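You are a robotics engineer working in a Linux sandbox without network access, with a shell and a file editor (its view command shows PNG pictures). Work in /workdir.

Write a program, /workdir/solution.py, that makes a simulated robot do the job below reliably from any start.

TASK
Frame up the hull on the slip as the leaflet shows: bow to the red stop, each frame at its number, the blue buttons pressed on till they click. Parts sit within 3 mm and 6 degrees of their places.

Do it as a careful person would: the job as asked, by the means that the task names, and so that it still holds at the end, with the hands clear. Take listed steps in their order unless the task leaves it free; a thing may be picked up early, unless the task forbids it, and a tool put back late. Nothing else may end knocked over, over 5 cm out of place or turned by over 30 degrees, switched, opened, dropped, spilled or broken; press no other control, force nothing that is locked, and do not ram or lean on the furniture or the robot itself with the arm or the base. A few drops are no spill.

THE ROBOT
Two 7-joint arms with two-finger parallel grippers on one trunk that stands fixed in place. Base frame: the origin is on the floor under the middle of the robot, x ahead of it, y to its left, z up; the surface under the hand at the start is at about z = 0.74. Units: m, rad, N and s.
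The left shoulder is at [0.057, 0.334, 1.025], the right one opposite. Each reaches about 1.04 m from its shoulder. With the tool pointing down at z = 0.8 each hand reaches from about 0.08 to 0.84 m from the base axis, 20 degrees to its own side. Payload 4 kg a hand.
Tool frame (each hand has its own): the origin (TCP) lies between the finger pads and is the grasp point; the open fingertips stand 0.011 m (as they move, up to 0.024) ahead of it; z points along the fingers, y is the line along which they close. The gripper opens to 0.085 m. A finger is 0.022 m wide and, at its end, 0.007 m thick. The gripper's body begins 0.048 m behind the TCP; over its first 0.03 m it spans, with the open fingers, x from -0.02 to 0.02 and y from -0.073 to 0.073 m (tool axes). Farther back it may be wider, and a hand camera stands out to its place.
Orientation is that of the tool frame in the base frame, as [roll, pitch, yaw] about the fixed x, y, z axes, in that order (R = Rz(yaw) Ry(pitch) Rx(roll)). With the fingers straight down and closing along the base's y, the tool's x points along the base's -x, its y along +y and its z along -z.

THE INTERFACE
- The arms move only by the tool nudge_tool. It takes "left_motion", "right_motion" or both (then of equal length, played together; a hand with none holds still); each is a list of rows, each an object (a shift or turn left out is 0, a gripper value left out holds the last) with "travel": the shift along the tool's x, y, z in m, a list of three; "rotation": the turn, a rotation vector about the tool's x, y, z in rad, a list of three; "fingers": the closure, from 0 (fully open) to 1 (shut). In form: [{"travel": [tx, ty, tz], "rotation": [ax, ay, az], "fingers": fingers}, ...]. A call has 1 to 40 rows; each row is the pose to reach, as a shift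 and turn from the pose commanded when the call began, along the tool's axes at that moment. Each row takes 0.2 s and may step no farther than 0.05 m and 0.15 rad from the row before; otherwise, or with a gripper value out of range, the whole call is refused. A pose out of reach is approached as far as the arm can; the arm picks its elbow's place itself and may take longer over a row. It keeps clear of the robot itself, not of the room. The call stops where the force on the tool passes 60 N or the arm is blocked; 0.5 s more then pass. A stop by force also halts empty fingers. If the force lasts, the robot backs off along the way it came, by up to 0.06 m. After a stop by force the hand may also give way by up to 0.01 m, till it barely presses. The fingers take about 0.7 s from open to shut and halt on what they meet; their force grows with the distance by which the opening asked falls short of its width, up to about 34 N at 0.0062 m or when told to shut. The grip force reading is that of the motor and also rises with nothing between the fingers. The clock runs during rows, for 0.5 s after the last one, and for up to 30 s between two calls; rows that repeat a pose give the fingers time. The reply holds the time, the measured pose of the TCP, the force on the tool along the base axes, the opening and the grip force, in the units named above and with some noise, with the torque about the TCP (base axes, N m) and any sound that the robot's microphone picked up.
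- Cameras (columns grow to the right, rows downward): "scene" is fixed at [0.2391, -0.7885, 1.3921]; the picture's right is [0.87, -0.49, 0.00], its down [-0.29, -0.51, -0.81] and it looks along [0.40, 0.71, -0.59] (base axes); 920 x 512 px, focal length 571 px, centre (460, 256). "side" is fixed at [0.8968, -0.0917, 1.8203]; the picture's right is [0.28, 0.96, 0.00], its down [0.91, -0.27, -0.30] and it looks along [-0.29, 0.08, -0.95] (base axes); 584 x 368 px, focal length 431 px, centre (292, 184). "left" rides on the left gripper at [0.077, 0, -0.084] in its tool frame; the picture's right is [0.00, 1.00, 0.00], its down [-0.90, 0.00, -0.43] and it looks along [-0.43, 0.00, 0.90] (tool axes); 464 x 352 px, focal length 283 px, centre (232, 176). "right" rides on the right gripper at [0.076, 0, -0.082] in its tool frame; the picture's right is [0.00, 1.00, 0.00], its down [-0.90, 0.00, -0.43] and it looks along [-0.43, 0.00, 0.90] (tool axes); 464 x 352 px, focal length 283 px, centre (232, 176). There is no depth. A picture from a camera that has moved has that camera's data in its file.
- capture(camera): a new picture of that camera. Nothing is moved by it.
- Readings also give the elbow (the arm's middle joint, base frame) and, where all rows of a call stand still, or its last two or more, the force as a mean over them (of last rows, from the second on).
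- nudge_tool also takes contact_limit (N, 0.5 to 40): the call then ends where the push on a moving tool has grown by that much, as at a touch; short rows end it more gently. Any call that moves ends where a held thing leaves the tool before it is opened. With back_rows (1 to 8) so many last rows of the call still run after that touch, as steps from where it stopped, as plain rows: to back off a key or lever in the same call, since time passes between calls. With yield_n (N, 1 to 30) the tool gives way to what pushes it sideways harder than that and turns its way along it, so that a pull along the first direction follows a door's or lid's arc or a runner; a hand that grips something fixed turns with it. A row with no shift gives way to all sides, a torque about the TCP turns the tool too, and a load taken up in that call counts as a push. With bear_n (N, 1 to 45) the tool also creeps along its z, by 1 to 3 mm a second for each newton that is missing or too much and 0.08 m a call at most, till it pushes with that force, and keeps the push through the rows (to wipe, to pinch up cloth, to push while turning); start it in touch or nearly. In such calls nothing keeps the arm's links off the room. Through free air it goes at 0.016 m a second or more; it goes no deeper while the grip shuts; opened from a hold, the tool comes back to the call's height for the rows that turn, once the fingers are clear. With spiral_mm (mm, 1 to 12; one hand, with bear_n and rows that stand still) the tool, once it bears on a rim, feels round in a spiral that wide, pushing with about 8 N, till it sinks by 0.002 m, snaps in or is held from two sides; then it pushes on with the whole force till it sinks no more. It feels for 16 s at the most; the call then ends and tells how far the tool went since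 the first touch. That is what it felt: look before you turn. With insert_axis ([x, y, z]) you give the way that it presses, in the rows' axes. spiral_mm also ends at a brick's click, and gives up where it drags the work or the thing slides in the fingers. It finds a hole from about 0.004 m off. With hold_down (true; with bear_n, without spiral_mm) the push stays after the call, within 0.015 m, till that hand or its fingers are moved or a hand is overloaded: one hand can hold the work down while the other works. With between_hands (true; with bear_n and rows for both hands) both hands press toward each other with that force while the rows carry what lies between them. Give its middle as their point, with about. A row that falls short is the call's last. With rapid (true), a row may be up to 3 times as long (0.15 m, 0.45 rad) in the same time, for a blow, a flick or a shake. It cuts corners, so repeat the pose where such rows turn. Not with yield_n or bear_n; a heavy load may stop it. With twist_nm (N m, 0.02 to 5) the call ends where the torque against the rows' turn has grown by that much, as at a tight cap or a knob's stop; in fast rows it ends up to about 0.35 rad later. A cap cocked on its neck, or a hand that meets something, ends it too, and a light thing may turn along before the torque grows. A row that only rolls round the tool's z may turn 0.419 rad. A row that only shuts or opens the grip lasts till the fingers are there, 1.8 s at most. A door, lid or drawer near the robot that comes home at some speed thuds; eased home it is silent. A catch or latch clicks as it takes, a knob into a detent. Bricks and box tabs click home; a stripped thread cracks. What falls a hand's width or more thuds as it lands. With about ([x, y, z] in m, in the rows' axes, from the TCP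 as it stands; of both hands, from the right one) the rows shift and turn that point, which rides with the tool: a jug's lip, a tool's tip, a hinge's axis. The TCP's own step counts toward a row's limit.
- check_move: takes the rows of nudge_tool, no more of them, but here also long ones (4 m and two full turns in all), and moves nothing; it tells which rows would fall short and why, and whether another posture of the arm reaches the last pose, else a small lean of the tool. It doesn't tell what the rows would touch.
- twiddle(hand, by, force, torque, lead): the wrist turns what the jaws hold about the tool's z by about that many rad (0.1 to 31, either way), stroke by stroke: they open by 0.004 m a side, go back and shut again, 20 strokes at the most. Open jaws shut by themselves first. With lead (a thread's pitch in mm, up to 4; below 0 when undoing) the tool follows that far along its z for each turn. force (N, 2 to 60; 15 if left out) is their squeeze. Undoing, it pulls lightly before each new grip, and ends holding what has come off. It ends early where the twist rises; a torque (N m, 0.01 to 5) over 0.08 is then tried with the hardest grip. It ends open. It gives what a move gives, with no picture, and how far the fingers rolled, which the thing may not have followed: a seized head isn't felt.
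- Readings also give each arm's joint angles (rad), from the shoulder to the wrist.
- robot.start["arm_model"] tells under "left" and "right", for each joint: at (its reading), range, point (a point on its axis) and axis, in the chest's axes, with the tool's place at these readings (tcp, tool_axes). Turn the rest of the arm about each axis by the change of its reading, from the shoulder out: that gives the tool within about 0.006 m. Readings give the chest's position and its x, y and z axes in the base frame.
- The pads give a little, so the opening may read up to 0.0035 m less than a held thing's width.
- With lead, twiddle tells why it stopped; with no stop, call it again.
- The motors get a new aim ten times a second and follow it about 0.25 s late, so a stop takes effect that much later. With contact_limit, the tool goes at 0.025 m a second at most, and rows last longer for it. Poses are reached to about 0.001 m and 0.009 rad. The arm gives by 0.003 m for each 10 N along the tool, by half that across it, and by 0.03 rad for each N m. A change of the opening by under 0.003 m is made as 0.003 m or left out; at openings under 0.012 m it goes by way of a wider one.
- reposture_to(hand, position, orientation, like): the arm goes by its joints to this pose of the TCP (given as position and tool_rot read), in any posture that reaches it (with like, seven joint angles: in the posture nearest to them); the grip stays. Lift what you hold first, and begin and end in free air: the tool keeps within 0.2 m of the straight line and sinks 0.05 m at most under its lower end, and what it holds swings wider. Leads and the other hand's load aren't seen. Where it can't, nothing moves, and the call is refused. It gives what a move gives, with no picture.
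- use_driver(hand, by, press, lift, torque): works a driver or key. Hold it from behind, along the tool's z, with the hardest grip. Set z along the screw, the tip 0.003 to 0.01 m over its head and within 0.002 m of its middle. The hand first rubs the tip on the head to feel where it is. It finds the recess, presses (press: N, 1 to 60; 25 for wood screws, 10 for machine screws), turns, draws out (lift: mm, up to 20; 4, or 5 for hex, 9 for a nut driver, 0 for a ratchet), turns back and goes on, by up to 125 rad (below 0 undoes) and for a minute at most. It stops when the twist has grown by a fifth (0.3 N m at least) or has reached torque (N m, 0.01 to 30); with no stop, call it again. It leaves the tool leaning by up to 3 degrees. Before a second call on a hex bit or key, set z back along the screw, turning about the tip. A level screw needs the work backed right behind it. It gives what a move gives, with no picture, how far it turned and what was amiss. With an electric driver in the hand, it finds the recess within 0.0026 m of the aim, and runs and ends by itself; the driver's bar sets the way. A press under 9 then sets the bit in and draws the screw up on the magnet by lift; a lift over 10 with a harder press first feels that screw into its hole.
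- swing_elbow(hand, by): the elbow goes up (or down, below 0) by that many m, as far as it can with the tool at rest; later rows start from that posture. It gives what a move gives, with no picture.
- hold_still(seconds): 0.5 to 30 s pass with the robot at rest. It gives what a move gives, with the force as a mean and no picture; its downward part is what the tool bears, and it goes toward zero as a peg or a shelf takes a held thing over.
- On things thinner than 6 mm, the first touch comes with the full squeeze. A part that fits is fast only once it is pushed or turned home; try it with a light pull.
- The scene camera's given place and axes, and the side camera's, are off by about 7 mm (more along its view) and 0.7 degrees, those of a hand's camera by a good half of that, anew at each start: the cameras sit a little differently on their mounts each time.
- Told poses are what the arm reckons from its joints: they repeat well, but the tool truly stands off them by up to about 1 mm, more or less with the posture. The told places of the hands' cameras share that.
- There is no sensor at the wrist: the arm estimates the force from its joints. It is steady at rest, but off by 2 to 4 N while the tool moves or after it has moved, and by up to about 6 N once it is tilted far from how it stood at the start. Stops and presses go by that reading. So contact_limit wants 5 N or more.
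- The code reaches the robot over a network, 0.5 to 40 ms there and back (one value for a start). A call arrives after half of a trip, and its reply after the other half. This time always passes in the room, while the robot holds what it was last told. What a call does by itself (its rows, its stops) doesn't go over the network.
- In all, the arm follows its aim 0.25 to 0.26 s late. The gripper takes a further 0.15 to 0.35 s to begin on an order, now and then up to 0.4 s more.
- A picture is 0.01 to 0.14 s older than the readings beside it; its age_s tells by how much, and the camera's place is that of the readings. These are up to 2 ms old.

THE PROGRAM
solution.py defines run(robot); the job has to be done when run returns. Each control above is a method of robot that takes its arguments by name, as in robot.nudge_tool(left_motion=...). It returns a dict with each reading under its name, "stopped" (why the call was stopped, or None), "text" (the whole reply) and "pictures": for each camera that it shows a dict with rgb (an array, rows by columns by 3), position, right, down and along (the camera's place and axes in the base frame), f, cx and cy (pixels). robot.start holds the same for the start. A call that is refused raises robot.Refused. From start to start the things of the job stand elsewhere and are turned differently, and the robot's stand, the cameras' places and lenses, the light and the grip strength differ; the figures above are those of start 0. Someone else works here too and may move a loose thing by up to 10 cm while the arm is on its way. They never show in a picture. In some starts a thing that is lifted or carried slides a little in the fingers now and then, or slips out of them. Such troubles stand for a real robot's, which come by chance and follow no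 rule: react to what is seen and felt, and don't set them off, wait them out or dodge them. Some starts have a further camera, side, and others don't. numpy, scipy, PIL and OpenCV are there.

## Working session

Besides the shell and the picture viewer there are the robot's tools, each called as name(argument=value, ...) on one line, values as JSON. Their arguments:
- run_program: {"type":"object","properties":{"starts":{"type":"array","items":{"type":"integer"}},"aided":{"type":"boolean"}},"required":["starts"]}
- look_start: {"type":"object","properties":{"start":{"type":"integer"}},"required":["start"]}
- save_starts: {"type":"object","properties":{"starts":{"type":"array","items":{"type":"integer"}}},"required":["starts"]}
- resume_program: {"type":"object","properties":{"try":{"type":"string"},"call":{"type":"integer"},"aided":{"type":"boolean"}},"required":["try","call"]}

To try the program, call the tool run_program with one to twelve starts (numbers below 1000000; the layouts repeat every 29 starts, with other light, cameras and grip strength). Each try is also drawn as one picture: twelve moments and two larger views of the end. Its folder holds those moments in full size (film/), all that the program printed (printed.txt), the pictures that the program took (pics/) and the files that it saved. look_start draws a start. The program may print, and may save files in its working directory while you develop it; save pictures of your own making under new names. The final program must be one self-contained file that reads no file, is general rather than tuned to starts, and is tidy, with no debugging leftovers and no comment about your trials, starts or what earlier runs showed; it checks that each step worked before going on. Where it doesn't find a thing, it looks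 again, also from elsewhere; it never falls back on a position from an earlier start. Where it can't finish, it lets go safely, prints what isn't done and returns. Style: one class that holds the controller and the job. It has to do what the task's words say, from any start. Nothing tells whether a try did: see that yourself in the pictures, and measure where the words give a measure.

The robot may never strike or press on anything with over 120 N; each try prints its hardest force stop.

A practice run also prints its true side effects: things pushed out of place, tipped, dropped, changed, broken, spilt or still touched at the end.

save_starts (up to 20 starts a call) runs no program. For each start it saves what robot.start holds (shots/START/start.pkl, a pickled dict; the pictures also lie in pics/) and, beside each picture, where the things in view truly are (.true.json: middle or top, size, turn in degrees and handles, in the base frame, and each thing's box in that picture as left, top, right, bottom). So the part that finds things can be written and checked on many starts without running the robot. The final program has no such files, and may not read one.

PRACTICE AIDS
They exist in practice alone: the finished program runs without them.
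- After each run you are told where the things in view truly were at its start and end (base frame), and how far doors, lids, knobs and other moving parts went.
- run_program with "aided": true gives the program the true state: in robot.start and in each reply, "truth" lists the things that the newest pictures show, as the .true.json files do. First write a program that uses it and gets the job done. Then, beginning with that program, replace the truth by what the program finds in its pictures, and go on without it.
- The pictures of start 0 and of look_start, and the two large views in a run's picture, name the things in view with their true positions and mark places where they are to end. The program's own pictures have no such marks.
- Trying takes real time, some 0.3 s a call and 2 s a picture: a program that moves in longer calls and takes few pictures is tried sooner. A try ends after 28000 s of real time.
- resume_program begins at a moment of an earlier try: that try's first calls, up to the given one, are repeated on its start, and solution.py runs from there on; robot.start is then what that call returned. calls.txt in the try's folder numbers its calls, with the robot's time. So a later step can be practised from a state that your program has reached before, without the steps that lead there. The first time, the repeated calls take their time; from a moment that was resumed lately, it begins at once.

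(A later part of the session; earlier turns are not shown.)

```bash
                if put.hand != take.hand and tool[2, 2] < -0.5 and abs(tool[:3, 2] @ offer[:3, 2]) < 0.2:
                    ways.append((take.cost + put.cost + put.grasp.cost + strain(giver) + abs(azimuth) / 100, take, offer, put, twin, tool))
        for _, take, offer, put, twin, tool in sorted(ways, key=lambda way: way[0]):
            line = [tool @ pose(-distance * Z) for distance in (0, 0.03, 0.09)]
            if (all(posture(self.arms[put.hand], one) is not None for one in line)
                    and not any(clash(hand_bodies(one, put.grasp.opening), hand_bodies(offer, take.grasp.opening), 4 * MM) for one in line)
                    and self.has_room(part, take, take.grasp.opening) and self.has_room(part, put, put.grasp.width + RELEASE)):
                return take, offer, put.grasp, twin
        return None

    def free_places(self, part, turn):
        """Poses in which the part, turned so, rests on bare mat with room around it; near ones first."""
        clear = cv2.erode(self.bare, np.ones((11, 11), np.uint8))
        spots = GRID[::10, ::10][clear[::10, ::10] > 0]
        spots = spots[self.on_mat(spots, -0.04)]
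        near = (self.middle(part) + self.mat.T[:3, 3]) / 2
        for spot in sorted(spots, key=lambda spot: np.linalg.norm(spot - near)):
            for yaw in range(0, 360, 30):
                at = pose(spot, yaw * DEG * Z) @ resting(part.shape, turn, self.level)
                if at_grid(clear, apply(at, part.shape.wire)).all() and not clash([(part.shape, at)], self.obstacles(part), 0.03):
                    yield at

    def plan_set_down(self, part, takes, puts):
        """How to take the part and set it down so that it can be seated from there, or else be turned on."""
        found = []
        for turn in (0 * X, 90 * DEG * X) if part.kind == "button" else (0 * X,):
            for at in itertools.islice(self.free_places(part, turn), 72):
                there = self.holds(part, at)
                first = next(self.pairs(part, takes, there), None)
                second = first and next(self.pairs(part, there, puts), None)
                if first:
                    found.append((sum(hold.cost for hold in first) + (sum(hold.cost for hold in second) if second else 20), first))
        return min(found, key=lambda one: one[0], default=(0, None))[1]

    def watching_poses(self, hand, part):
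        """Tool poses from which the free hand's camera sees the held part well, the best first."""
        at, worker = self.where(part), hand_bodies(self.tool(other(hand)), self.gap(other(hand)))
        target, points = self.middle(part) - part.depth / 3 * Z, apply(at, part.shape.points[::5])
        rated = []
        for azimuth, slant, distance in itertools.product(range(0, 360, 20), (55, 42), (0.27, 0.34)):
            camera = vantage(target, azimuth, slant, distance)
            facing = abs(at[:3, 1] @ camera[:3, 2]) if part.kind in ("keel", "frame", "stringer") else 0.7
            tool = camera @ inverse(self.mounts[hand].T)
            joints = posture(self.arms[hand], tool)
            if joints is not None and facing > 0.3:
                hidden = np.any([blocked(shape, T, points, camera[:3, 3]) for shape, T in worker + self.obstacles()[:-1]], axis=0)
                own_side = side_of(hand) * np.sin(azimuth * DEG)
                rated.append((3 * hidden.mean() - min(facing, 0.7) + 3 * distance + 0.3 * (strain(joints) - own_side), tool))
        return [tool for _, tool in sorted(rated, key=lambda one: one[0])]

    def watch(self, hand, part):
        """Brings the free hand to where it sees the held part and stays clear of the other hand's way up and down."""
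        worker = self.tool(other(hand))
        ways = [body for height in (-0.08, -0.04, 0, 0.04) for body in self.carried(other(hand), raised(worker, height))]
        for tool in self.watching_poses(hand, part):
            if not clash(hand_bodies(tool, OPEN), ways, 0.03) and self.can_travel(hand, tool):
                self.travel(hand, tool)
                self.fingers(hand, OPEN)
                return True
        note("NO WATCH")  # DEV
        return False

    # ------------------------------------------------------------ taking, handing over and setting down

    def find_again(self, part, views):
        """Fits a part that is about to be taken to close views of it."""
        before = self.where(part)  # DEV
        unsure = (3, 3) if "deck" in part.kind else (1.5, 0.7)
        share = self.fit(views, part, 4, 10 if part.kind == "button" else 2, 12, *unsure)
        note("close look", part.name, f"{share:.2f} ({part.share:.2f} {part.weakest:.2f})", np.round(offset(before, self.where(part)) * 1e3, 1))  # DEV
        self.confirm(part, share)

    def grip(self, hand, part, grasp):
        """Shuts the fingers on the part, which the pads then centre and square."""
        self.fingers(hand, 0)
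        note("pinched", self.gap(hand), self.reading[hand + "_contact_force"], np.round(offset(self.where(part) @ grasp.T, self.tool(hand)) * 1e3, 1))  # DEV
        if not -3 * MM < self.gap(hand) - grasp.width < 1.5 * MM:
            self.fingers(hand, grasp.opening)
            return False
        self.give(part, hand)
        centred = inverse(grasp.T)
        shift, turn = (part.T - centred)[:3, 3], turn_of(part.T @ grasp.T)
        part.T, part.grasp = pose(shift * (1, 0, 1)) @ turned(turn * Y, centred[:3, 3]) @ centred, grasp
        return True

    def take(self, part, take):
        hand, grasp = take.hand, take.grasp
        note("=====", part.name, hand, f"cost {take.cost:.1f}", self.reading["clock"])  # DEV
        part.T = part.T @ take.twin
        part.tried.append(take.tool)
        above = self.aloft(take.tool, hand_bodies(take.tool, 0))
        views = list(self.look_from(hand, [above @ pose(0.09 * Y), above @ pose(-0.09 * Y), above]))
        if np.linalg.norm((self.tool(hand) - above)[:3, 3]) > 0.01:
            raise RuntimeError(f"the {hand} arm cannot get over it")
        self.find_again(part, views)
        if part.kind == "frame":
            self.identify(part, views)
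        self.fingers(hand, grasp.opening)
        top = apply(self.where(part), part.shape.corners)[:, 2].max()
        clear = top + 8 * MM - lowest(hand_bodies(self.where(part) @ grasp.T, grasp.opening))
        if self.move(hand, raised(self.where(part) @ grasp.T, clear), guard=8):
            self.lose(part, "something is in the way over it")
        self.find_again(part, [*views[-2:], self.look(hand)])
        tool = self.where(part) @ grasp.T
        self.settle(hand, raised(tool, clear))
        if self.move(hand, tool, guard=7, step=4 * MM) and self.tool(hand)[2, 3] > tool[2, 3] + 2.5 * MM:
            raise RuntimeError("the fingers met something beside it")
        if not self.grip(hand, part, grasp):
            self.confirm(part, 0)
        self.move(hand, raised(self.tool(hand), 0.02), step=5 * MM)

    def hand_over(self, part, offer, grasp, twin):
        giver, taker = part.holder, other(part.holder)
        self.travel(giver, offer)
        part.T = part.T @ twin
        self.fingers(taker, grasp.opening)
        self.travel(taker, self.where(part) @ grasp.T @ pose(-0.09 * Z))
        try:
            self.move(taker, self.where(part) @ grasp.T @ pose(-0.035 * Z))
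            views = [self.look(taker), self.look(giver)]
            seen = self.sightings(views, [part])
            for k, view in enumerate(views):
                search(seen[k:k + 1], [loosen(part, (2, 1.5, 1), 1)], 10)
                refine(seen[k:k + 1], [part])
            refine(seen, [part])
            show("hand over", seen)  # DEV
            note("hand over", *(f"{support([one]):.2f}" for one in seen))  # DEV
            self.settle(taker, self.where(part) @ grasp.T @ pose(-0.035 * Z))
            own = part.grasp
            if self.move(taker, self.where(part) @ grasp.T, guard=6, step=4 * MM) or not self.grip(taker, part, grasp):
                raise RuntimeError("the other hand did not get it")
            self.fingers(giver, own.opening)
        finally:
            empty = taker if part.holder != taker else giver
            self.move(empty, self.tool(empty) @ pose(-0.09 * Z), step=0.015)
        self.park(giver)

    def set_down(self, part, at):
        hand, tool = part.holder, at @ inverse(part.T)
        self.park(other(hand))
        self.travel(hand, self.aloft(tool, self.carried(hand, tool)))
        self.move(hand, raised(tool, 0.012), guard=6)
        self.move(hand, raised(tool, -1.5 * MM), guard=5, step=2 * MM)
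        self.give(part, None)
        self.fingers(hand, part.grasp.opening)
        self.rise(hand)

    def put_away(self, part):
        """Sets a held part down on the mat, upright if the grasp allows."""
        grasp = Record(**{**vars(part.grasp), "T": inverse(part.T)})
        for turn in (0 * X, 90 * DEG * X, -90 * DEG * X):
            for at in itertools.islice(self.free_places(part, turn), 60):
                for put in sorted(self.holds(part, at, [grasp], [part.holder]), key=lambda put: put.cost):
                    if self.has_room(part, put, grasp.opening):
                        return self.set_down(part, at @ put.twin)
        raise RuntimeError("there is no place to set it down")

    # ------------------------------------------------------------ seating

    def observe(self, part, hand, watching):
        """Measures the hull and the part, in the hand or just let go, with the hand's camera and the watching one."""
        views = [self.look(hand)] + ([self.look(other(hand))] if watching else [])
        before = self.slip.T, part.T  # DEV
        hull = self.sightings(views, [thing for thing in self.hull() if thing is not part])
        for lost in (False, True):
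            unknowns = [loosen(self.slip, (1.5, 1.5, 0.7), (0.002, 0.002, 0.3)), *(loosen(view.tool, 0.8, 0.2) for view in views[1:])]
            if part is not self.keel:
                unknowns.append(loosen(self.keel, (0.05, 0.01, 0.005), (1.5, 0.002, 0.005)))
            search(hull, unknowns, 8)
            refine(hull, unknowns)
            if support(hull) > 0.8 * SEEN:
                break
            if lost or self.fit(views, self.slip, 10, 3, 25, 0.5, 0.01) < SEEN and not self.find_slip(views):
                raise RuntimeError("the slip is not where it was")
        seen, believed = self.sightings(views, [part]), part.T
        closing = np.abs(part.T[1, :3]) * (part.holder == hand)
        for scale, reach in ((1, 14), (3, 30)):
            part.T = believed
            search(seen, [loosen(part, scale * (3 - 2.8 * closing), scale * (0.5 + 3 * closing))], reach)
            refine(hull + seen, [part, *unknowns])
            share = max(support([one]) for one in seen)
            if share > SEEN:
                break
        show("observe " + part.name, hull + seen)  # DEV
        note("observe", part.name, f"hull {support(hull):.2f} part", *(f"{support([one]):.2f}" for one in seen), "slip", np.round(offset(before[0], self.slip.T)[[0, 1, 2, 5]] * 1e3, 1), "part", np.round(offset(before[1], part.T) * 1e3, 1), "keel", np.round(offset(self.keel.seat, self.keel.T)[[0, 1, 3]] * 1e3, 1) if part is not self.keel else "")  # DEV
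        return share

    def misfit(self, part):
        """How far the part's middle is from its seat, and by what angle it is turned from it."""
        at, seat = self.where(part), self.goal(part)
        shift = np.linalg.norm(apply(at, part.shape.middle) - apply(seat, part.shape.middle))
        if part.kind == "button":
            return shift, np.arccos(np.clip(at[:3, 2] @ seat[:3, 2], -1, 1))
        turns = [offset(seat @ twin, at)[3:] for twin in part.shape.twins]
        return shift, min(np.linalg.norm(turn * (0.4 if part.kind == "stringer" else 1, 1, 1)) for turn in turns)

    def lean(self):
        return abs(offset(self.keel.seat, self.keel.T)[3])

    def stand_up(self, hand):
        """Rights the hull, which can lean in its groove, by the part that the hand still holds."""
        lean, leaning = self.lean(), self.where(self.keel)
        self.keel.T = pose(self.keel.T[:3, 3], heading(self.keel.T[:, 0]) * Z)
        if lean > 0.7 * DEG:
            self.move(hand, self.where(self.keel) @ inverse(leaning) @ self.tool(hand), guard=10, step=1 * MM)

    def press(self, hand, clicks):
        """Presses ever harder, by the spring of the arm, till there is a click."""
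        for depth in (5, 9, 13, 17):
            if self.clicks == clicks:
                levels = [*range(1, depth + 1), depth, depth, depth / 2, 0]
                self.follow(hand, [raised(self.tool(hand), -level * MM) for level in levels])
                note("pressed", depth, self.clicks)  # DEV
        return self.clicks > clicks

    def insert(self, part, twin, watching):
        """Lowers the held part into its seat by sight and by feel. Where it meets something, it lifts and looks again."""
        hand, clicks = part.holder, self.clicks
        for shift in ((0, 0), (0, 0), (0.9, 0), (-0.9, 0), (0, 0.9), (0, -0.9)):
            self.observe(part, hand, watching)
            tool = pose(self.slip.T[:3, :2] @ shift * MM) @ self.goal(part) @ twin @ inverse(part.T)
            self.settle(hand, raised(tool, part.depth + HOVER))
            self.settle(hand, raised(tool, part.depth + 4 * MM))
            note("aimed", np.round((self.tool(hand) - tool)[:3, 3] * 1e3, 1), np.round(offset(tool, self.tool(hand))[3:] * 1e3, 1))  # DEV
            self.move(hand, raised(tool, -1.5 * MM), guard=8, step=2 * MM)
            short = self.tool(hand)[2, 3] - tool[2, 3]
            note("lowered", np.round((self.tool(hand) - tool)[:3, 3] * 1e3, 1), self.reading[hand + "_contact_force"])  # DEV
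            if short < 4.5 * MM and self.press(hand, clicks) if part.kind == "button" else short < 2 * MM:
                return
            self.observe(part, hand, watching)  # DEV
            self.move(hand, raised(self.tool(hand), part.depth + HOVER - short), step=5 * MM)
        raise RuntimeError("it does not go in")

    def seat(self, part):
        """Carries the held part to its place, seats it, lets go and looks whether it sits."""
        hand, grasp = part.holder, Record(**{**vars(part.grasp), "T": inverse(part.T)})
        puts = sorted(self.holds(part, self.goal(part), [grasp], [hand]), key=lambda put: put.cost + 0.15 * np.abs(put.joints - self.joints(hand)).max())
        put = next((put for put in puts if self.has_room(part, put, grasp.width + RELEASE / 2)), None)
        if put is None:
            return self.put_away(part)
        self.travel(hand, self.aloft(put.tool, self.carried(hand, put.tool)))
        if self.move(hand, raised(put.tool, part.depth + HOVER), guard=8):
            raise RuntimeError("something is in the way over the hull")
        watching = self.watch(other(hand), part)
        self.insert(part, put.twin, watching)
        if part.kind == "button":
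            self.observe(part, hand, watching)
        self.give(part, "slip" if part is self.keel else "keel")
        self.stand_up(hand)
        self.fingers(hand, grasp.width + RELEASE)
        self.move(hand, raised(self.tool(hand), 0.06), step=0.015)
        self.fingers(hand, 0.06)
        share = self.observe(part, hand, watching)
        shift, turn = self.misfit(part)
        note("seated", part.name, f"{share:.2f} {shift / MM:.1f} mm {turn / DEG:.1f} deg")  # DEV
        part.seated = part.kind == "button" or share > SEEN and shift < 2.6 * MM and turn < 5 * DEG
        if part.seated:
            play = offset(part.seat, part.T @ inverse(put.twin))
            part.T = part.seat @ pose(np.clip(play[:3], -0.6 * MM, 0.6 * MM) * (1, 1, 0), play[5] * Z * (part.kind == "frame"))
        self.park(other(hand))

    # ------------------------------------------------------------ the job

    def fetch(self, part):
        """Takes the part in a grasp that can seat it; if there is none, moves it to where there is one."""
        if not self.choose(part):
            self.survey(part)
        if part.kind == "button":
            self.examine(part)
        takes, puts = self.takes(part), self.holds(part, self.goal(part))
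        direct = next(self.pairs(part, takes, puts), None)
        if direct:
            return self.take(part, direct[0])
        handover = self.plan_handover(part, takes, puts)
        if handover:
            self.take(part, handover[0])
            return self.hand_over(part, *handover[1:])
        detour = self.plan_set_down(part, takes, puts)
        if detour is None:
            self.confirm(part, 0)
        self.take(part, detour[0])
        self.set_down(part, detour[1].at @ detour[1].twin)

    def clear_hands(self):
        for step in (self.rise, self.park):
            for hand in sorted(HANDS, key=lambda hand: len(self.held(hand))):
                step(hand)

    def fit_in(self, part):
        for _ in range(TRIES):
            try:
                if part.holder not in HANDS:
                    self.fetch(part)
                if part.holder in HANDS:
                    self.seat(part)
            except RuntimeError as trouble:
                print(f"{part.name}: {trouble}")
                self.clear_hands()
            if part.seated:
                return True
        return False

    def build(self):
        self.first_survey()
        for part in self.parts:
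            if not self.fit_in(part):
                break
        self.clear_hands()
        print("not done:", [part.name for part in self.parts if not part.seated])


def run(robot):
    Shipwright(robot).build()
E
cat >> src/e_kin.py <<'E'


def swing(start, end):
    """Postures on the way from one (left out) to another, with the joints turning evenly."""
    return np.linspace(start, end, int(np.abs((end - start) * (3, 3, 2, 2, 1, 1, 1)).max() / 0.15) + 2)[1:]
E
./build.sh
cat > t14.py <<'E'
exec(open('rp.py').read())
exec(open('resid.py').read().replace('from lib import *',''))
for r in sys.argv[1:]:
    print('=====',r); s,views=surveyed('runs/'+r)
    print('keel-rel'); seen=s.sightings(views,[s.mat]); refine(seen,[loosen(s.mat,0.001,0.001)],(3,)); edge_residuals(LAST,MAT,10,0.05)
E
python t14.py 012_start5 012_start18 2>&1 | cut -c1-200
```

```text
1707 solution.py
===== 012_start5
[20] slip [0.38 0.77 0.19 0.16 0.07 0.17 0.1  0.1  0.12 0.35 0.22 0.16 0.12 0.43 0.19 0.29 0.7  0.11 0.11 0.17 0.12 0.27 0.13 0.1  0.1 ]
[44] calibration 0.76 [0.637 0.115 0.768] [-3.131 -4.412 11.758 -3.353  1.64   5.901] [  3.343   2.129   2.721 -12.233   4.104  -0.436]
[44] mat 0.70 [0.565 0.115 0.748] [-0.   -0.    0.06]
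keel-rel
0 green from [-147. -430.   -8.] to [ 147. -430.   -8.] n 50 agree 0.81 d [-0.    0.3   0.06] sd [0.01 0.17 0.71] rms 0.18
1 green from [-147. -430.    0.] to [ 147. -430.    0.] n 106 agree 0.76 d [0.   0.39 0.78] sd [0.01 0.06 0.11] rms 0.40
4 green from [ 150. -427.    0.] to [150. 427.   0.] n 554 agree 0.67 d [-0.24  0.    0.3 ] sd [0.03 0.01 0.12] rms 0.62
6 green from [147. 430.  -8.] to [-147.  430.   -8.] n 50 agree 0.75 d [-0.    0.11 -0.03] sd [0.01 0.21 0.7 ] rms 0.46
7 green from [147. 430.   0.] to [-147.  430.    0.] n 108 agree 0.66 d [ 0.   -0.02  1.24] sd [0.01 0.06 0.11] rms 0.78
10 green from [-150.  427.    0.] to [-150. -427.    0.] n 724 agree 0.73 d [-0.27 -0.   -0.76] sd [0.06 0.01 0.08] rms 0.43
===== 012_start18
[20] slip [ 0.38  0.08  0.49  0.17  0.18  0.19  0.2   0.18  0.2   0.26  0.31  0.53  0.31  0.22  0.01  0.09  0.09  0.04  0.14 -0.21 -0.23  0.09  0.1   0.05  0.18]
[44] calibration 0.62 [ 0.576 -0.018  0.768] [  1.279   1.033   7.012 -11.062   7.14   -8.987] [ 0.504 -6.971 -1.952 -4.151  1.2    1.65 ]
[44] mat 0.68 [ 0.465 -0.084  0.748] [-0.   -0.    0.09]
keel-rel
0 green from [-147. -430.   -8.] to [ 147. -430.   -8.] n 50 agree 0.71 d [0.   0.3  0.08] sd [0.01 0.2  0.71] rms 0.64
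1 green from [-147. -430.    0.] to [ 147. -430.    0.] n 108 agree 0.71 d [-0.    0.48 -0.75] sd [0.01 0.06 0.11] rms 0.29
3 green from [ 150. -427.   -8.] to [150. 427.  -8.] n 14 agree 0.31 d [ 0.1 -0.  -1.4] sd [0.11 0.01 0.72] rms 1.89
4 green from [ 150. -427.    0.] to [150. 427.   0.] n 184 agree 0.51 d [ 0.38 -0.   -2.08] sd [0.06 0.01 0.16] rms 1.15
6 green from [147. 430.  -8.] to [-147.  430.   -8.] n 50 agree 0.75 d [ 0.    0.12 -0.03] sd [0.01 0.19 0.71] rms 0.68
7 green from [147. 430.   0.] to [-147.  430.    0.] n 106 agree 0.72 d [ 0.   -0.23  0.39] sd [0.01 0.06 0.11] rms 0.62
10 green from [-150.  427.    0.] to [-150. -427.    0.] n 676 agree 0.78 d [ 0.05 -0.   -0.27] sd [0.06 0.01 0.07] rms 0.33
```

```bash
cd /workdir && ls && wc -l src/* && cat build.sh && cat src/a_head.py src/b_shapes.py
```

```text
ba.py
build.sh
cal.py
cal8.pkl
cal8.py
data.py
dev_tail.py
explib.py
fake.py
lib.py
meas.py
pics
rec.py
resid.py
rp.py
runs
sheet.py
shots
solution.py
src
start0
t1.py
t10.py
t11.py
t12.py
t13.py
t14.py
t2.py
t3.py
t4.py
t5.py
t6.py
t7.py
t8.py
t9.py
tmp
truthlib.py
   77 src/a_head.py
  259 src/b_shapes.py
  212 src/c_fit.py
  162 src/d_find.py
   64 src/e_kin.py
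   81 src/f_plan.py
  822 src/g_robot.py
 1677 total
#!/bin/bash
cd /workdir
if [ "$1" = final ]; then cat src/[a-y]_*.py | grep -v '# DEV' > solution.py; else cat src/[a-y]_*.py dev_tail.py > solution.py; fi
python -c "import ast;ast.parse(open('solution.py').read())" && wc -l solution.py
"""Frames up a model hull on its slip: keel, eight frames, two stringers, two decks, two buttons.

Every part is known by its shape. The shapes are fitted to the edges in the hand cameras'
pictures before a part is taken, while it is held and after it is let go.

Lengths are in metres, but outlines are written in millimetres. A pose is a 4 x 4 matrix.
The hull's axes: x to the bow, z up, the origin on the slip's board at station 5.
"""
import itertools
from functools import lru_cache
from types import SimpleNamespace as Record

import cv2
import numpy as np
from scipy.ndimage import gaussian_filter1d
from scipy.spatial.transform import Rotation

MM = 0.001
DEG = np.pi / 180
X, Y, Z = np.eye(3)
HANDS = ("left", "right")


# ---------------------------------------------------------------- poses

def pose(at=(0, 0, 0), turn=(0, 0, 0)):
    """The pose with this origin and this rotation vector."""
    result = np.eye(4)
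    result[:3, :3] = cv2.Rodrigues(np.array(turn, float))[0]
    result[:3, 3] = at
    return result


def pose_from_axes(at, x, y, z):
    left, _, right = np.linalg.svd(np.column_stack([x, y, z]))
    result = pose(at)
    result[:3, :3] = left @ right
    return result


def inverse(T):
    result = np.eye(4)
    result[:3, :3] = T[:3, :3].T
    result[:3, 3] = -T[:3, :3].T @ T[:3, 3]
    return result


def apply(T, points):
    return np.asarray(points) @ T[:3, :3].T + T[:3, 3]


def turn_of(T):
    return Rotation.from_matrix(T[:3, :3]).as_rotvec()


def turned(by, about):
    """The pose that turns things by this rotation vector about that point."""
    return pose(about, by) @ pose(-np.asarray(about))


def offset(start, end):
    """Shift and rotation vector from one pose to another, in the first one's axes."""
    step = inverse(start) @ end
    return np.r_[step[:3, 3], turn_of(step)]


def raised(T, height):
    return pose(height * Z) @ T


def heading(vector):
    return np.arctan2(vector[1], vector[0])


def unit(vectors):
    return vectors / (np.linalg.norm(vectors, axis=-1, keepdims=True) + 1e-12)


# ---------------------------------------------------------------- shapes

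STATIONS = [-152 + 38 * k for k in range(8)]
PEGS = [-133, -19, 19, 133]
FRAME_WIDTHS = [72, 84, 92, 100, 96, 88, 78, 62]
NOTCH = 24
KEEL_TOP = 62
FRAME_HEIGHT = 50
STRINGER_HEIGHT = 16
PLY = 4
BOARD = 20
MAT_THICKNESS = 8
MAT_HALF = np.array([150, 430])
HATCH_TOP = 19
BUTTON_RADIUS = 8.3
BUTTON_HEIGHT = 15
WOOD, BLUE, RED, ANY = range(4)
COLOURS = {"ply": WOOD, "oak": WOOD, "blue": BLUE, "red": RED}
SHADES = {"white": 1, "black": -1}
PLANES = {"xy": np.eye(4), "xz": pose(turn=90 * DEG * X), "yz": pose(turn=np.ones(3) * 120 * DEG / 3 ** 0.5)}


def prism(outline, low, high, plane="xy", stuff=None, round_=False):
    """An outline drawn out from low to high. One of no height is a print; one of no stuff shows no edges."""
    outline = np.array(outline, float) * MM
    after = np.roll(outline, -1, axis=0)
    if np.sum(outline[:, 0] * after[:, 1] - outline[:, 1] * after[:, 0]) < 0:
        outline = outline[::-1]
    corners = np.array([[*corner, level * MM] for level in (low, high) for corner in outline])
    return Record(outline=outline, low=low * MM, high=high * MM, axes=PLANES[plane], stuff=stuff,
                  round=round_, corners=apply(PLANES[plane], corners))


def rectangle(x0, x1, y0, y1):
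    return [(x0, y0), (x1, y0), (x1, y1), (x0, y1)]


def circle(x, y, radius, corners=20):
    angles = np.linspace(0, 2 * np.pi, corners, endpoint=False)
    return np.c_[x + radius * np.cos(angles), y + radius * np.sin(angles)]


def mirrored(half, axis):
    """A whole outline from its half; the coordinate with that index changes sign."""
    other = np.array(half, float)[::-1]
    other[:, axis] *= -1
    return np.vstack([half, other])


def slot(at, mouth, bottom, width, flare=1.5):
    """A slot with a flared mouth, for an outline that runs toward greater x."""
    neck = mouth + np.sign(bottom - mouth) * 3
    half = [(-width / 2 - flare, mouth), (-width / 2, neck), (-width / 2, bottom)]
    return list(mirrored(half, 0) + (at, 0))


def prism_edges(solid, spacing):
    """For each edge: points on it, its tangent, the normals of its two faces, and whether it shows only as a rim."""
    start = np.c_[solid.outline, np.zeros(len(solid.outline))]
    along = np.roll(start, -1, axis=0) - start
    outward = unit(np.cross(along, Z))
    edges = []
    for i in range(len(start)):
        if solid.high == solid.low:
            edges.append((start[i] + solid.high * Z, along[i], (np.sign(solid.high + 1e-9) * Z, outward[i]), False))
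            continue
        edges += [(start[i] + solid.low * Z, along[i], (-Z, outward[i]), False),
                  (start[i] + solid.high * Z, along[i], (Z, outward[i]), False),
                  (start[i] + solid.low * Z, (solid.high - solid.low) * Z, (outward[i - 1], outward[i]),
                   outward[i - 1] @ outward[i] > 0.8)]
    turn = solid.axes[:3, :3].T
    for begin, span, normals, rim_only in edges:
        count = max(1, int(np.linalg.norm(span) / spacing))
        if np.linalg.norm(span) > 1.9 * MM or solid.round:
            points = begin + np.outer((np.arange(count) + 0.5) / count, span)
            yield points @ turn, unit(span) @ turn, np.array(normals) @ turn, rim_only


def make_shape(solids, prints=(), spacing=2.5 * MM, twins=()):
    """A body of prisms with prints on it, and points along all that shows as an edge.
    Twins are the turns about its middle that leave it as it was."""
    edges = [(*edge, solid.stuff, COLOURS.get(solid.stuff, ANY), SHADES[solid.stuff] if solid.high == solid.low else 0)
             for solid in (*solids, *prints) if solid.stuff for edge in prism_edges(solid, spacing)]
    counts = [len(edge[0]) for edge in edges]
    corners = np.vstack([solid.corners for solid in solids])
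    wire = np.vstack([corners, *(edge[0] for solid in solids for edge in prism_edges(solid, 4 * MM))])
    shape = Record(solids=solids, corners=corners, wire=wire, middle=(corners.min(0) + corners.max(0)) / 2,
                   points=np.vstack([edge[0] for edge in edges]), edge=np.repeat(np.arange(len(edges)), counts))
    shape.radius = np.linalg.norm(corners - shape.middle, axis=1).max()
    shape.emphasis = np.ones(len(shape.points))
    shape.twins = [turned(turn, shape.middle) for turn in (0 * Z, *twins)]
    shape.tangents, shape.normals, shape.rim_only, shape.stuff, shape.colour, shape.shade = (
        np.repeat(np.array([edge[column] for edge in edges]), counts, axis=0) for column in range(1, 7))
    return shape


def slip_shape():
    board = prism(rectangle(-190, 190, -44.8, 44.8), -BOARD + 4, 0, stuff="navy")
    rails = [prism(rectangle(-163, 121, side * 3.3, side * 9.5), 0, 10, stuff="oak") for side in (-1, 1)]
    ends = [prism(rectangle(-176.4, -163, -9, 9), 0, 10, stuff="oak"),
            prism(rectangle(121, 144.5, -12, 12), 0, 8.2, stuff="red")]
    lines = [prism(rectangle(x - 1, x + 1, -43.5, -11), 0, 0, stuff="white") for x in STATIONS]
    return make_shape([board, *rails, *ends], lines, spacing=4 * MM)


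def keel_shape():
    marks = {x: slot(x, KEEL_TOP, KEEL_TOP - 25, 4.6) for x in STATIONS}
    marks.update({x: list(mirrored([(-3, KEEL_TOP), (-3, 71), (-1.4, 75)], 0) + (x, 0)) for x in PEGS})
    top = [corner for x in sorted(marks) for corner in marks[x]]
    outline = [(-162, 0), (-162, KEEL_TOP), *top, (178, KEEL_TOP), (153, 27.5), (120, 10.5), (120, 0)]
    return make_shape([prism(outline, -PLY / 2, PLY / 2, "xz", "ply")])


def frame_shape(number):
    half = FRAME_WIDTHS[number - 1] / 2
    notch = slot(NOTCH, FRAME_HEIGHT, FRAME_HEIGHT - STRINGER_HEIGHT, 5.2) if 1 < number < 8 else []
    bilge = {6: 16, 7: 20, 8: 24}.get(number, 14)
    side = [(half, FRAME_HEIGHT), (half, 44), (0.86 * half, bilge), (0.555 * half, 4 + (bilge - 14) * 0.6), (0.24 * half, 0)]
    outline = mirrored([*notch, *side, *slot(0, 0, 25, 4.7)[:2:-1]], 0)
    labels = [prism(circle(0, 38, 11), level, level, "xz", "white", True) for level in (-PLY / 2, PLY / 2)]
    shape = make_shape([prism(outline, -PLY / 2, PLY / 2, "xz", "ply")], labels, twins=[np.pi * Z])
    shape.emphasis[(np.abs(shape.points[:, 0]) > 0.8 * half * MM) & (np.abs(shape.tangents[:, 0]) < 0.5)] = 3
    return shape


def stringer_shape():
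    bar = prism(rectangle(-128, 128, 0, STRINGER_HEIGHT), -PLY / 2, PLY / 2, "xz", "oak")
    return make_shape([bar], twins=np.pi * np.eye(3))


def deck_shape(half_outline, hatch, holes):
    """A deck, about the middle of its hatch."""
    plate = prism(mirrored(half_outline, 1), 0, PLY, stuff="ply")
    block = prism(rectangle(-hatch / 2, hatch / 2, -14, 14), PLY, HATCH_TOP, stuff="oak")
    return make_shape([plate, block], [prism(circle(x, 0, 3.3, 12), PLY, PLY, stuff="black", round_=True) for x in holes])


def button_shape():
    body = prism(circle(0, 0, BUTTON_RADIUS, 24), 0, BUTTON_HEIGHT, stuff="blue", round_=True)
    return make_shape([body], twins=[angle * DEG * Z for angle in range(30, 360, 30)])


PAD = mirrored([(11, -37.5), (11, -6), (10.2, -3), (8, -0.8), (5, 0)], 0)


def fingertip(gap):
    """How far the fingertips stand ahead of the TCP: they swing forward as they close."""
    return (np.sqrt(57.15 ** 2 - (gap / MM / 2 - 4.9) ** 2) - 33.0) * MM


@lru_cache(maxsize=64)
def gripper_shape(gap):
    """Pads, fingers, links and body, in the tool's axes. Its plain edges are the pads' sharp ones."""
    inner, tip = gap / MM / 2, fingertip(gap) / MM
    pad = PAD + (0, tip)
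    elbow = np.array([(62, -66), (67, -79), (68, -90)])
    elbow = [np.interp(inner, (2, 25, 42.5), column) for column in elbow.T]
    solids = []
    for side in (-1, 1):
        def layer(outline, start, end, stuff=None):
            return prism(outline, *sorted((side * (inner + start), side * (inner + end))), "xz", stuff)
        links = [(inner + 1, tip - 39), (inner + 13, tip - 39), (inner + 28, tip - 45), elbow, (6, -90)]
        solids += [layer(pad, 0, 1.6, "black"), layer(pad, 1.6, 7, "grey"),
                   layer(rectangle(-7.5, 7.5, tip - 40, tip - 6), 7, 13),
                   prism(np.array(links) * (side, 1), -14, 14, "yz")]
    shape = make_shape([*solids, prism(rectangle(-40, 40, -150, -48), -20, 20, "yz")])
    x, y, z = shape.points.T / MM
    shape.plain = np.where(shape.stuff == "grey", x > 10.5, (np.abs(y) < inner + 0.1) & (x < 5) & (z > tip - 37))
    return shape


def wrist_shape():
    """The hand's camera, the wrist and the housing on it, in the tool's axes."""
    return make_shape([prism(rectangle(20, 104, -24, 24), -115, -68, stuff="grey"),
                       prism(circle(0, 0, 50, 8), -360, -110), prism(rectangle(0, 95, -50, 50), -220, -160)])


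WRIST = wrist_shape()
BACKDROP = make_shape([prism([(5, 0), (160, 280), (200, 0)], -240, 240, "xz", "white")], spacing=0.1)
MAT = make_shape([prism(rectangle(*np.outer(MAT_HALF, (-1, 1)).flat), -MAT_THICKNESS, 0, stuff="green")], spacing=6 * MM)
SLIP = slip_shape()
KEEL = keel_shape()
FRAMES = [frame_shape(number) for number in range(1, 9)]
STRINGER = stringer_shape()
AFT_DECK = deck_shape([(-80.5, 36), (-33, 43), (5, 47), (43, 51), (80.5, 49)], 40, (-52, 62))
FORE_DECK = deck_shape([(-83.5, 49), (-46, 45), (-8, 40), (30, 32), (66, 18.5), (91.5, 3)], 26, (-65, 49))
BUTTON = button_shape()


def inside(outline, points):
    start, end = outline, np.roll(outline, -1, axis=0)
    x, y = points[:, :1], points[:, 1:2]
    slope = (end[:, 0] - start[:, 0]) / (end[:, 1] - start[:, 1] + 1e-15)
    crossed = ((start[:, 1] > y) != (end[:, 1] > y)) & (x < start[:, 0] + (y - start[:, 1]) * slope)
    return crossed.sum(1) % 2 == 1


def blocked(shape, T, starts, ends):
    """Which of the straight ways from starts to ends pass through the shape at that pose."""
    hit = np.zeros(len(starts), bool)
    ways = np.broadcast_to(ends - starts, starts.shape)
    to_middle = apply(T, shape.middle) - starts
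    nearest = np.clip((to_middle * ways).sum(1) / ((ways ** 2).sum(1) + 1e-15), 0, 1)
    close = np.flatnonzero(np.linalg.norm(to_middle - nearest[:, None] * ways, axis=1) < shape.radius)
    for solid in shape.solids if len(close) else ():
        local = inverse(T @ solid.axes)
        begin, way = apply(local, starts[close]), ways[close] @ local[:3, :3].T
        way[np.abs(way) < 1e-12] = 1e-12
        low, high = np.r_[solid.outline.min(0), solid.low], np.r_[solid.outline.max(0), solid.high]
        bounds = np.array([(low - begin) / way, (high - begin) / way])
        enter, leave = np.maximum(bounds.min(0).max(1), 0), np.minimum(bounds.max(0).min(1), 1)
        within = enter < leave
        if not within.any():
            continue
        a = (begin + enter[:, None] * way)[within, :2]
        span = ((leave - enter)[:, None] * way)[within, None, :2]
        side = np.roll(solid.outline, -1, axis=0) - solid.outline
        gap = solid.outline - a[:, None]
        area = span[..., 0] * side[:, 1] - span[..., 1] * side[:, 0] + 1e-18
        s = (gap[..., 0] * side[:, 1] - gap[..., 1] * side[:, 0]) / area
        t = (gap[..., 0] * span[..., 1] - gap[..., 1] * span[..., 0]) / area
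        crosses = ((s > 0) & (s < 1) & (t > 0) & (t < 1)).any(1)
        hit[close[within]] |= crosses | inside(solid.outline, a + span[:, 0] / 2)
    return hit



def reaches_into(shape, points, margin):
    """Whether any of the points, in the shape's axes, lies in it or within the margin of it."""
    points = points[(np.abs(points - shape.middle) < shape.corners.max(0) - shape.middle + margin).all(1)]
    for solid in shape.solids if len(points) else ():
        local = points @ solid.axes[:3, :3]
        low, high = np.r_[solid.outline.min(0), solid.low], np.r_[solid.outline.max(0), solid.high]
        flat = local[((local > low - margin) & (local < high + margin)).all(1), :2]
        if len(flat):
            sides, off = np.roll(solid.outline, -1, axis=0) - solid.outline, flat[:, None] - solid.outline
            along = np.clip((off * sides).sum(2) / ((sides ** 2).sum(1) + 1e-15), 0, 1)
            if inside(solid.outline, flat).any() or np.linalg.norm(off - along[..., None] * sides, axis=2).min() < margin:
                return True
    return False


def clash(bodies, others, margin):
    """Whether any of the bodies comes within the margin of any of the others; each is a shape and its pose."""
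    for (a, at_a), (b, at_b) in itertools.product(bodies, others):
        if np.linalg.norm(apply(at_a, a.middle) - apply(at_b, b.middle)) < a.radius + b.radius + margin:
            step = inverse(at_b) @ at_a
            if reaches_into(b, apply(step, a.wire), margin) or reaches_into(a, apply(inverse(step), b.wire), margin):
                return True
    return False


def lowest(bodies):
    return min(apply(T, shape.corners)[:, 2].min() for shape, T in bodies)


def hand_bodies(tool, gap):
    return [(gripper_shape(round(gap * 5, 3) / 5), tool), (WRIST, tool)]
```

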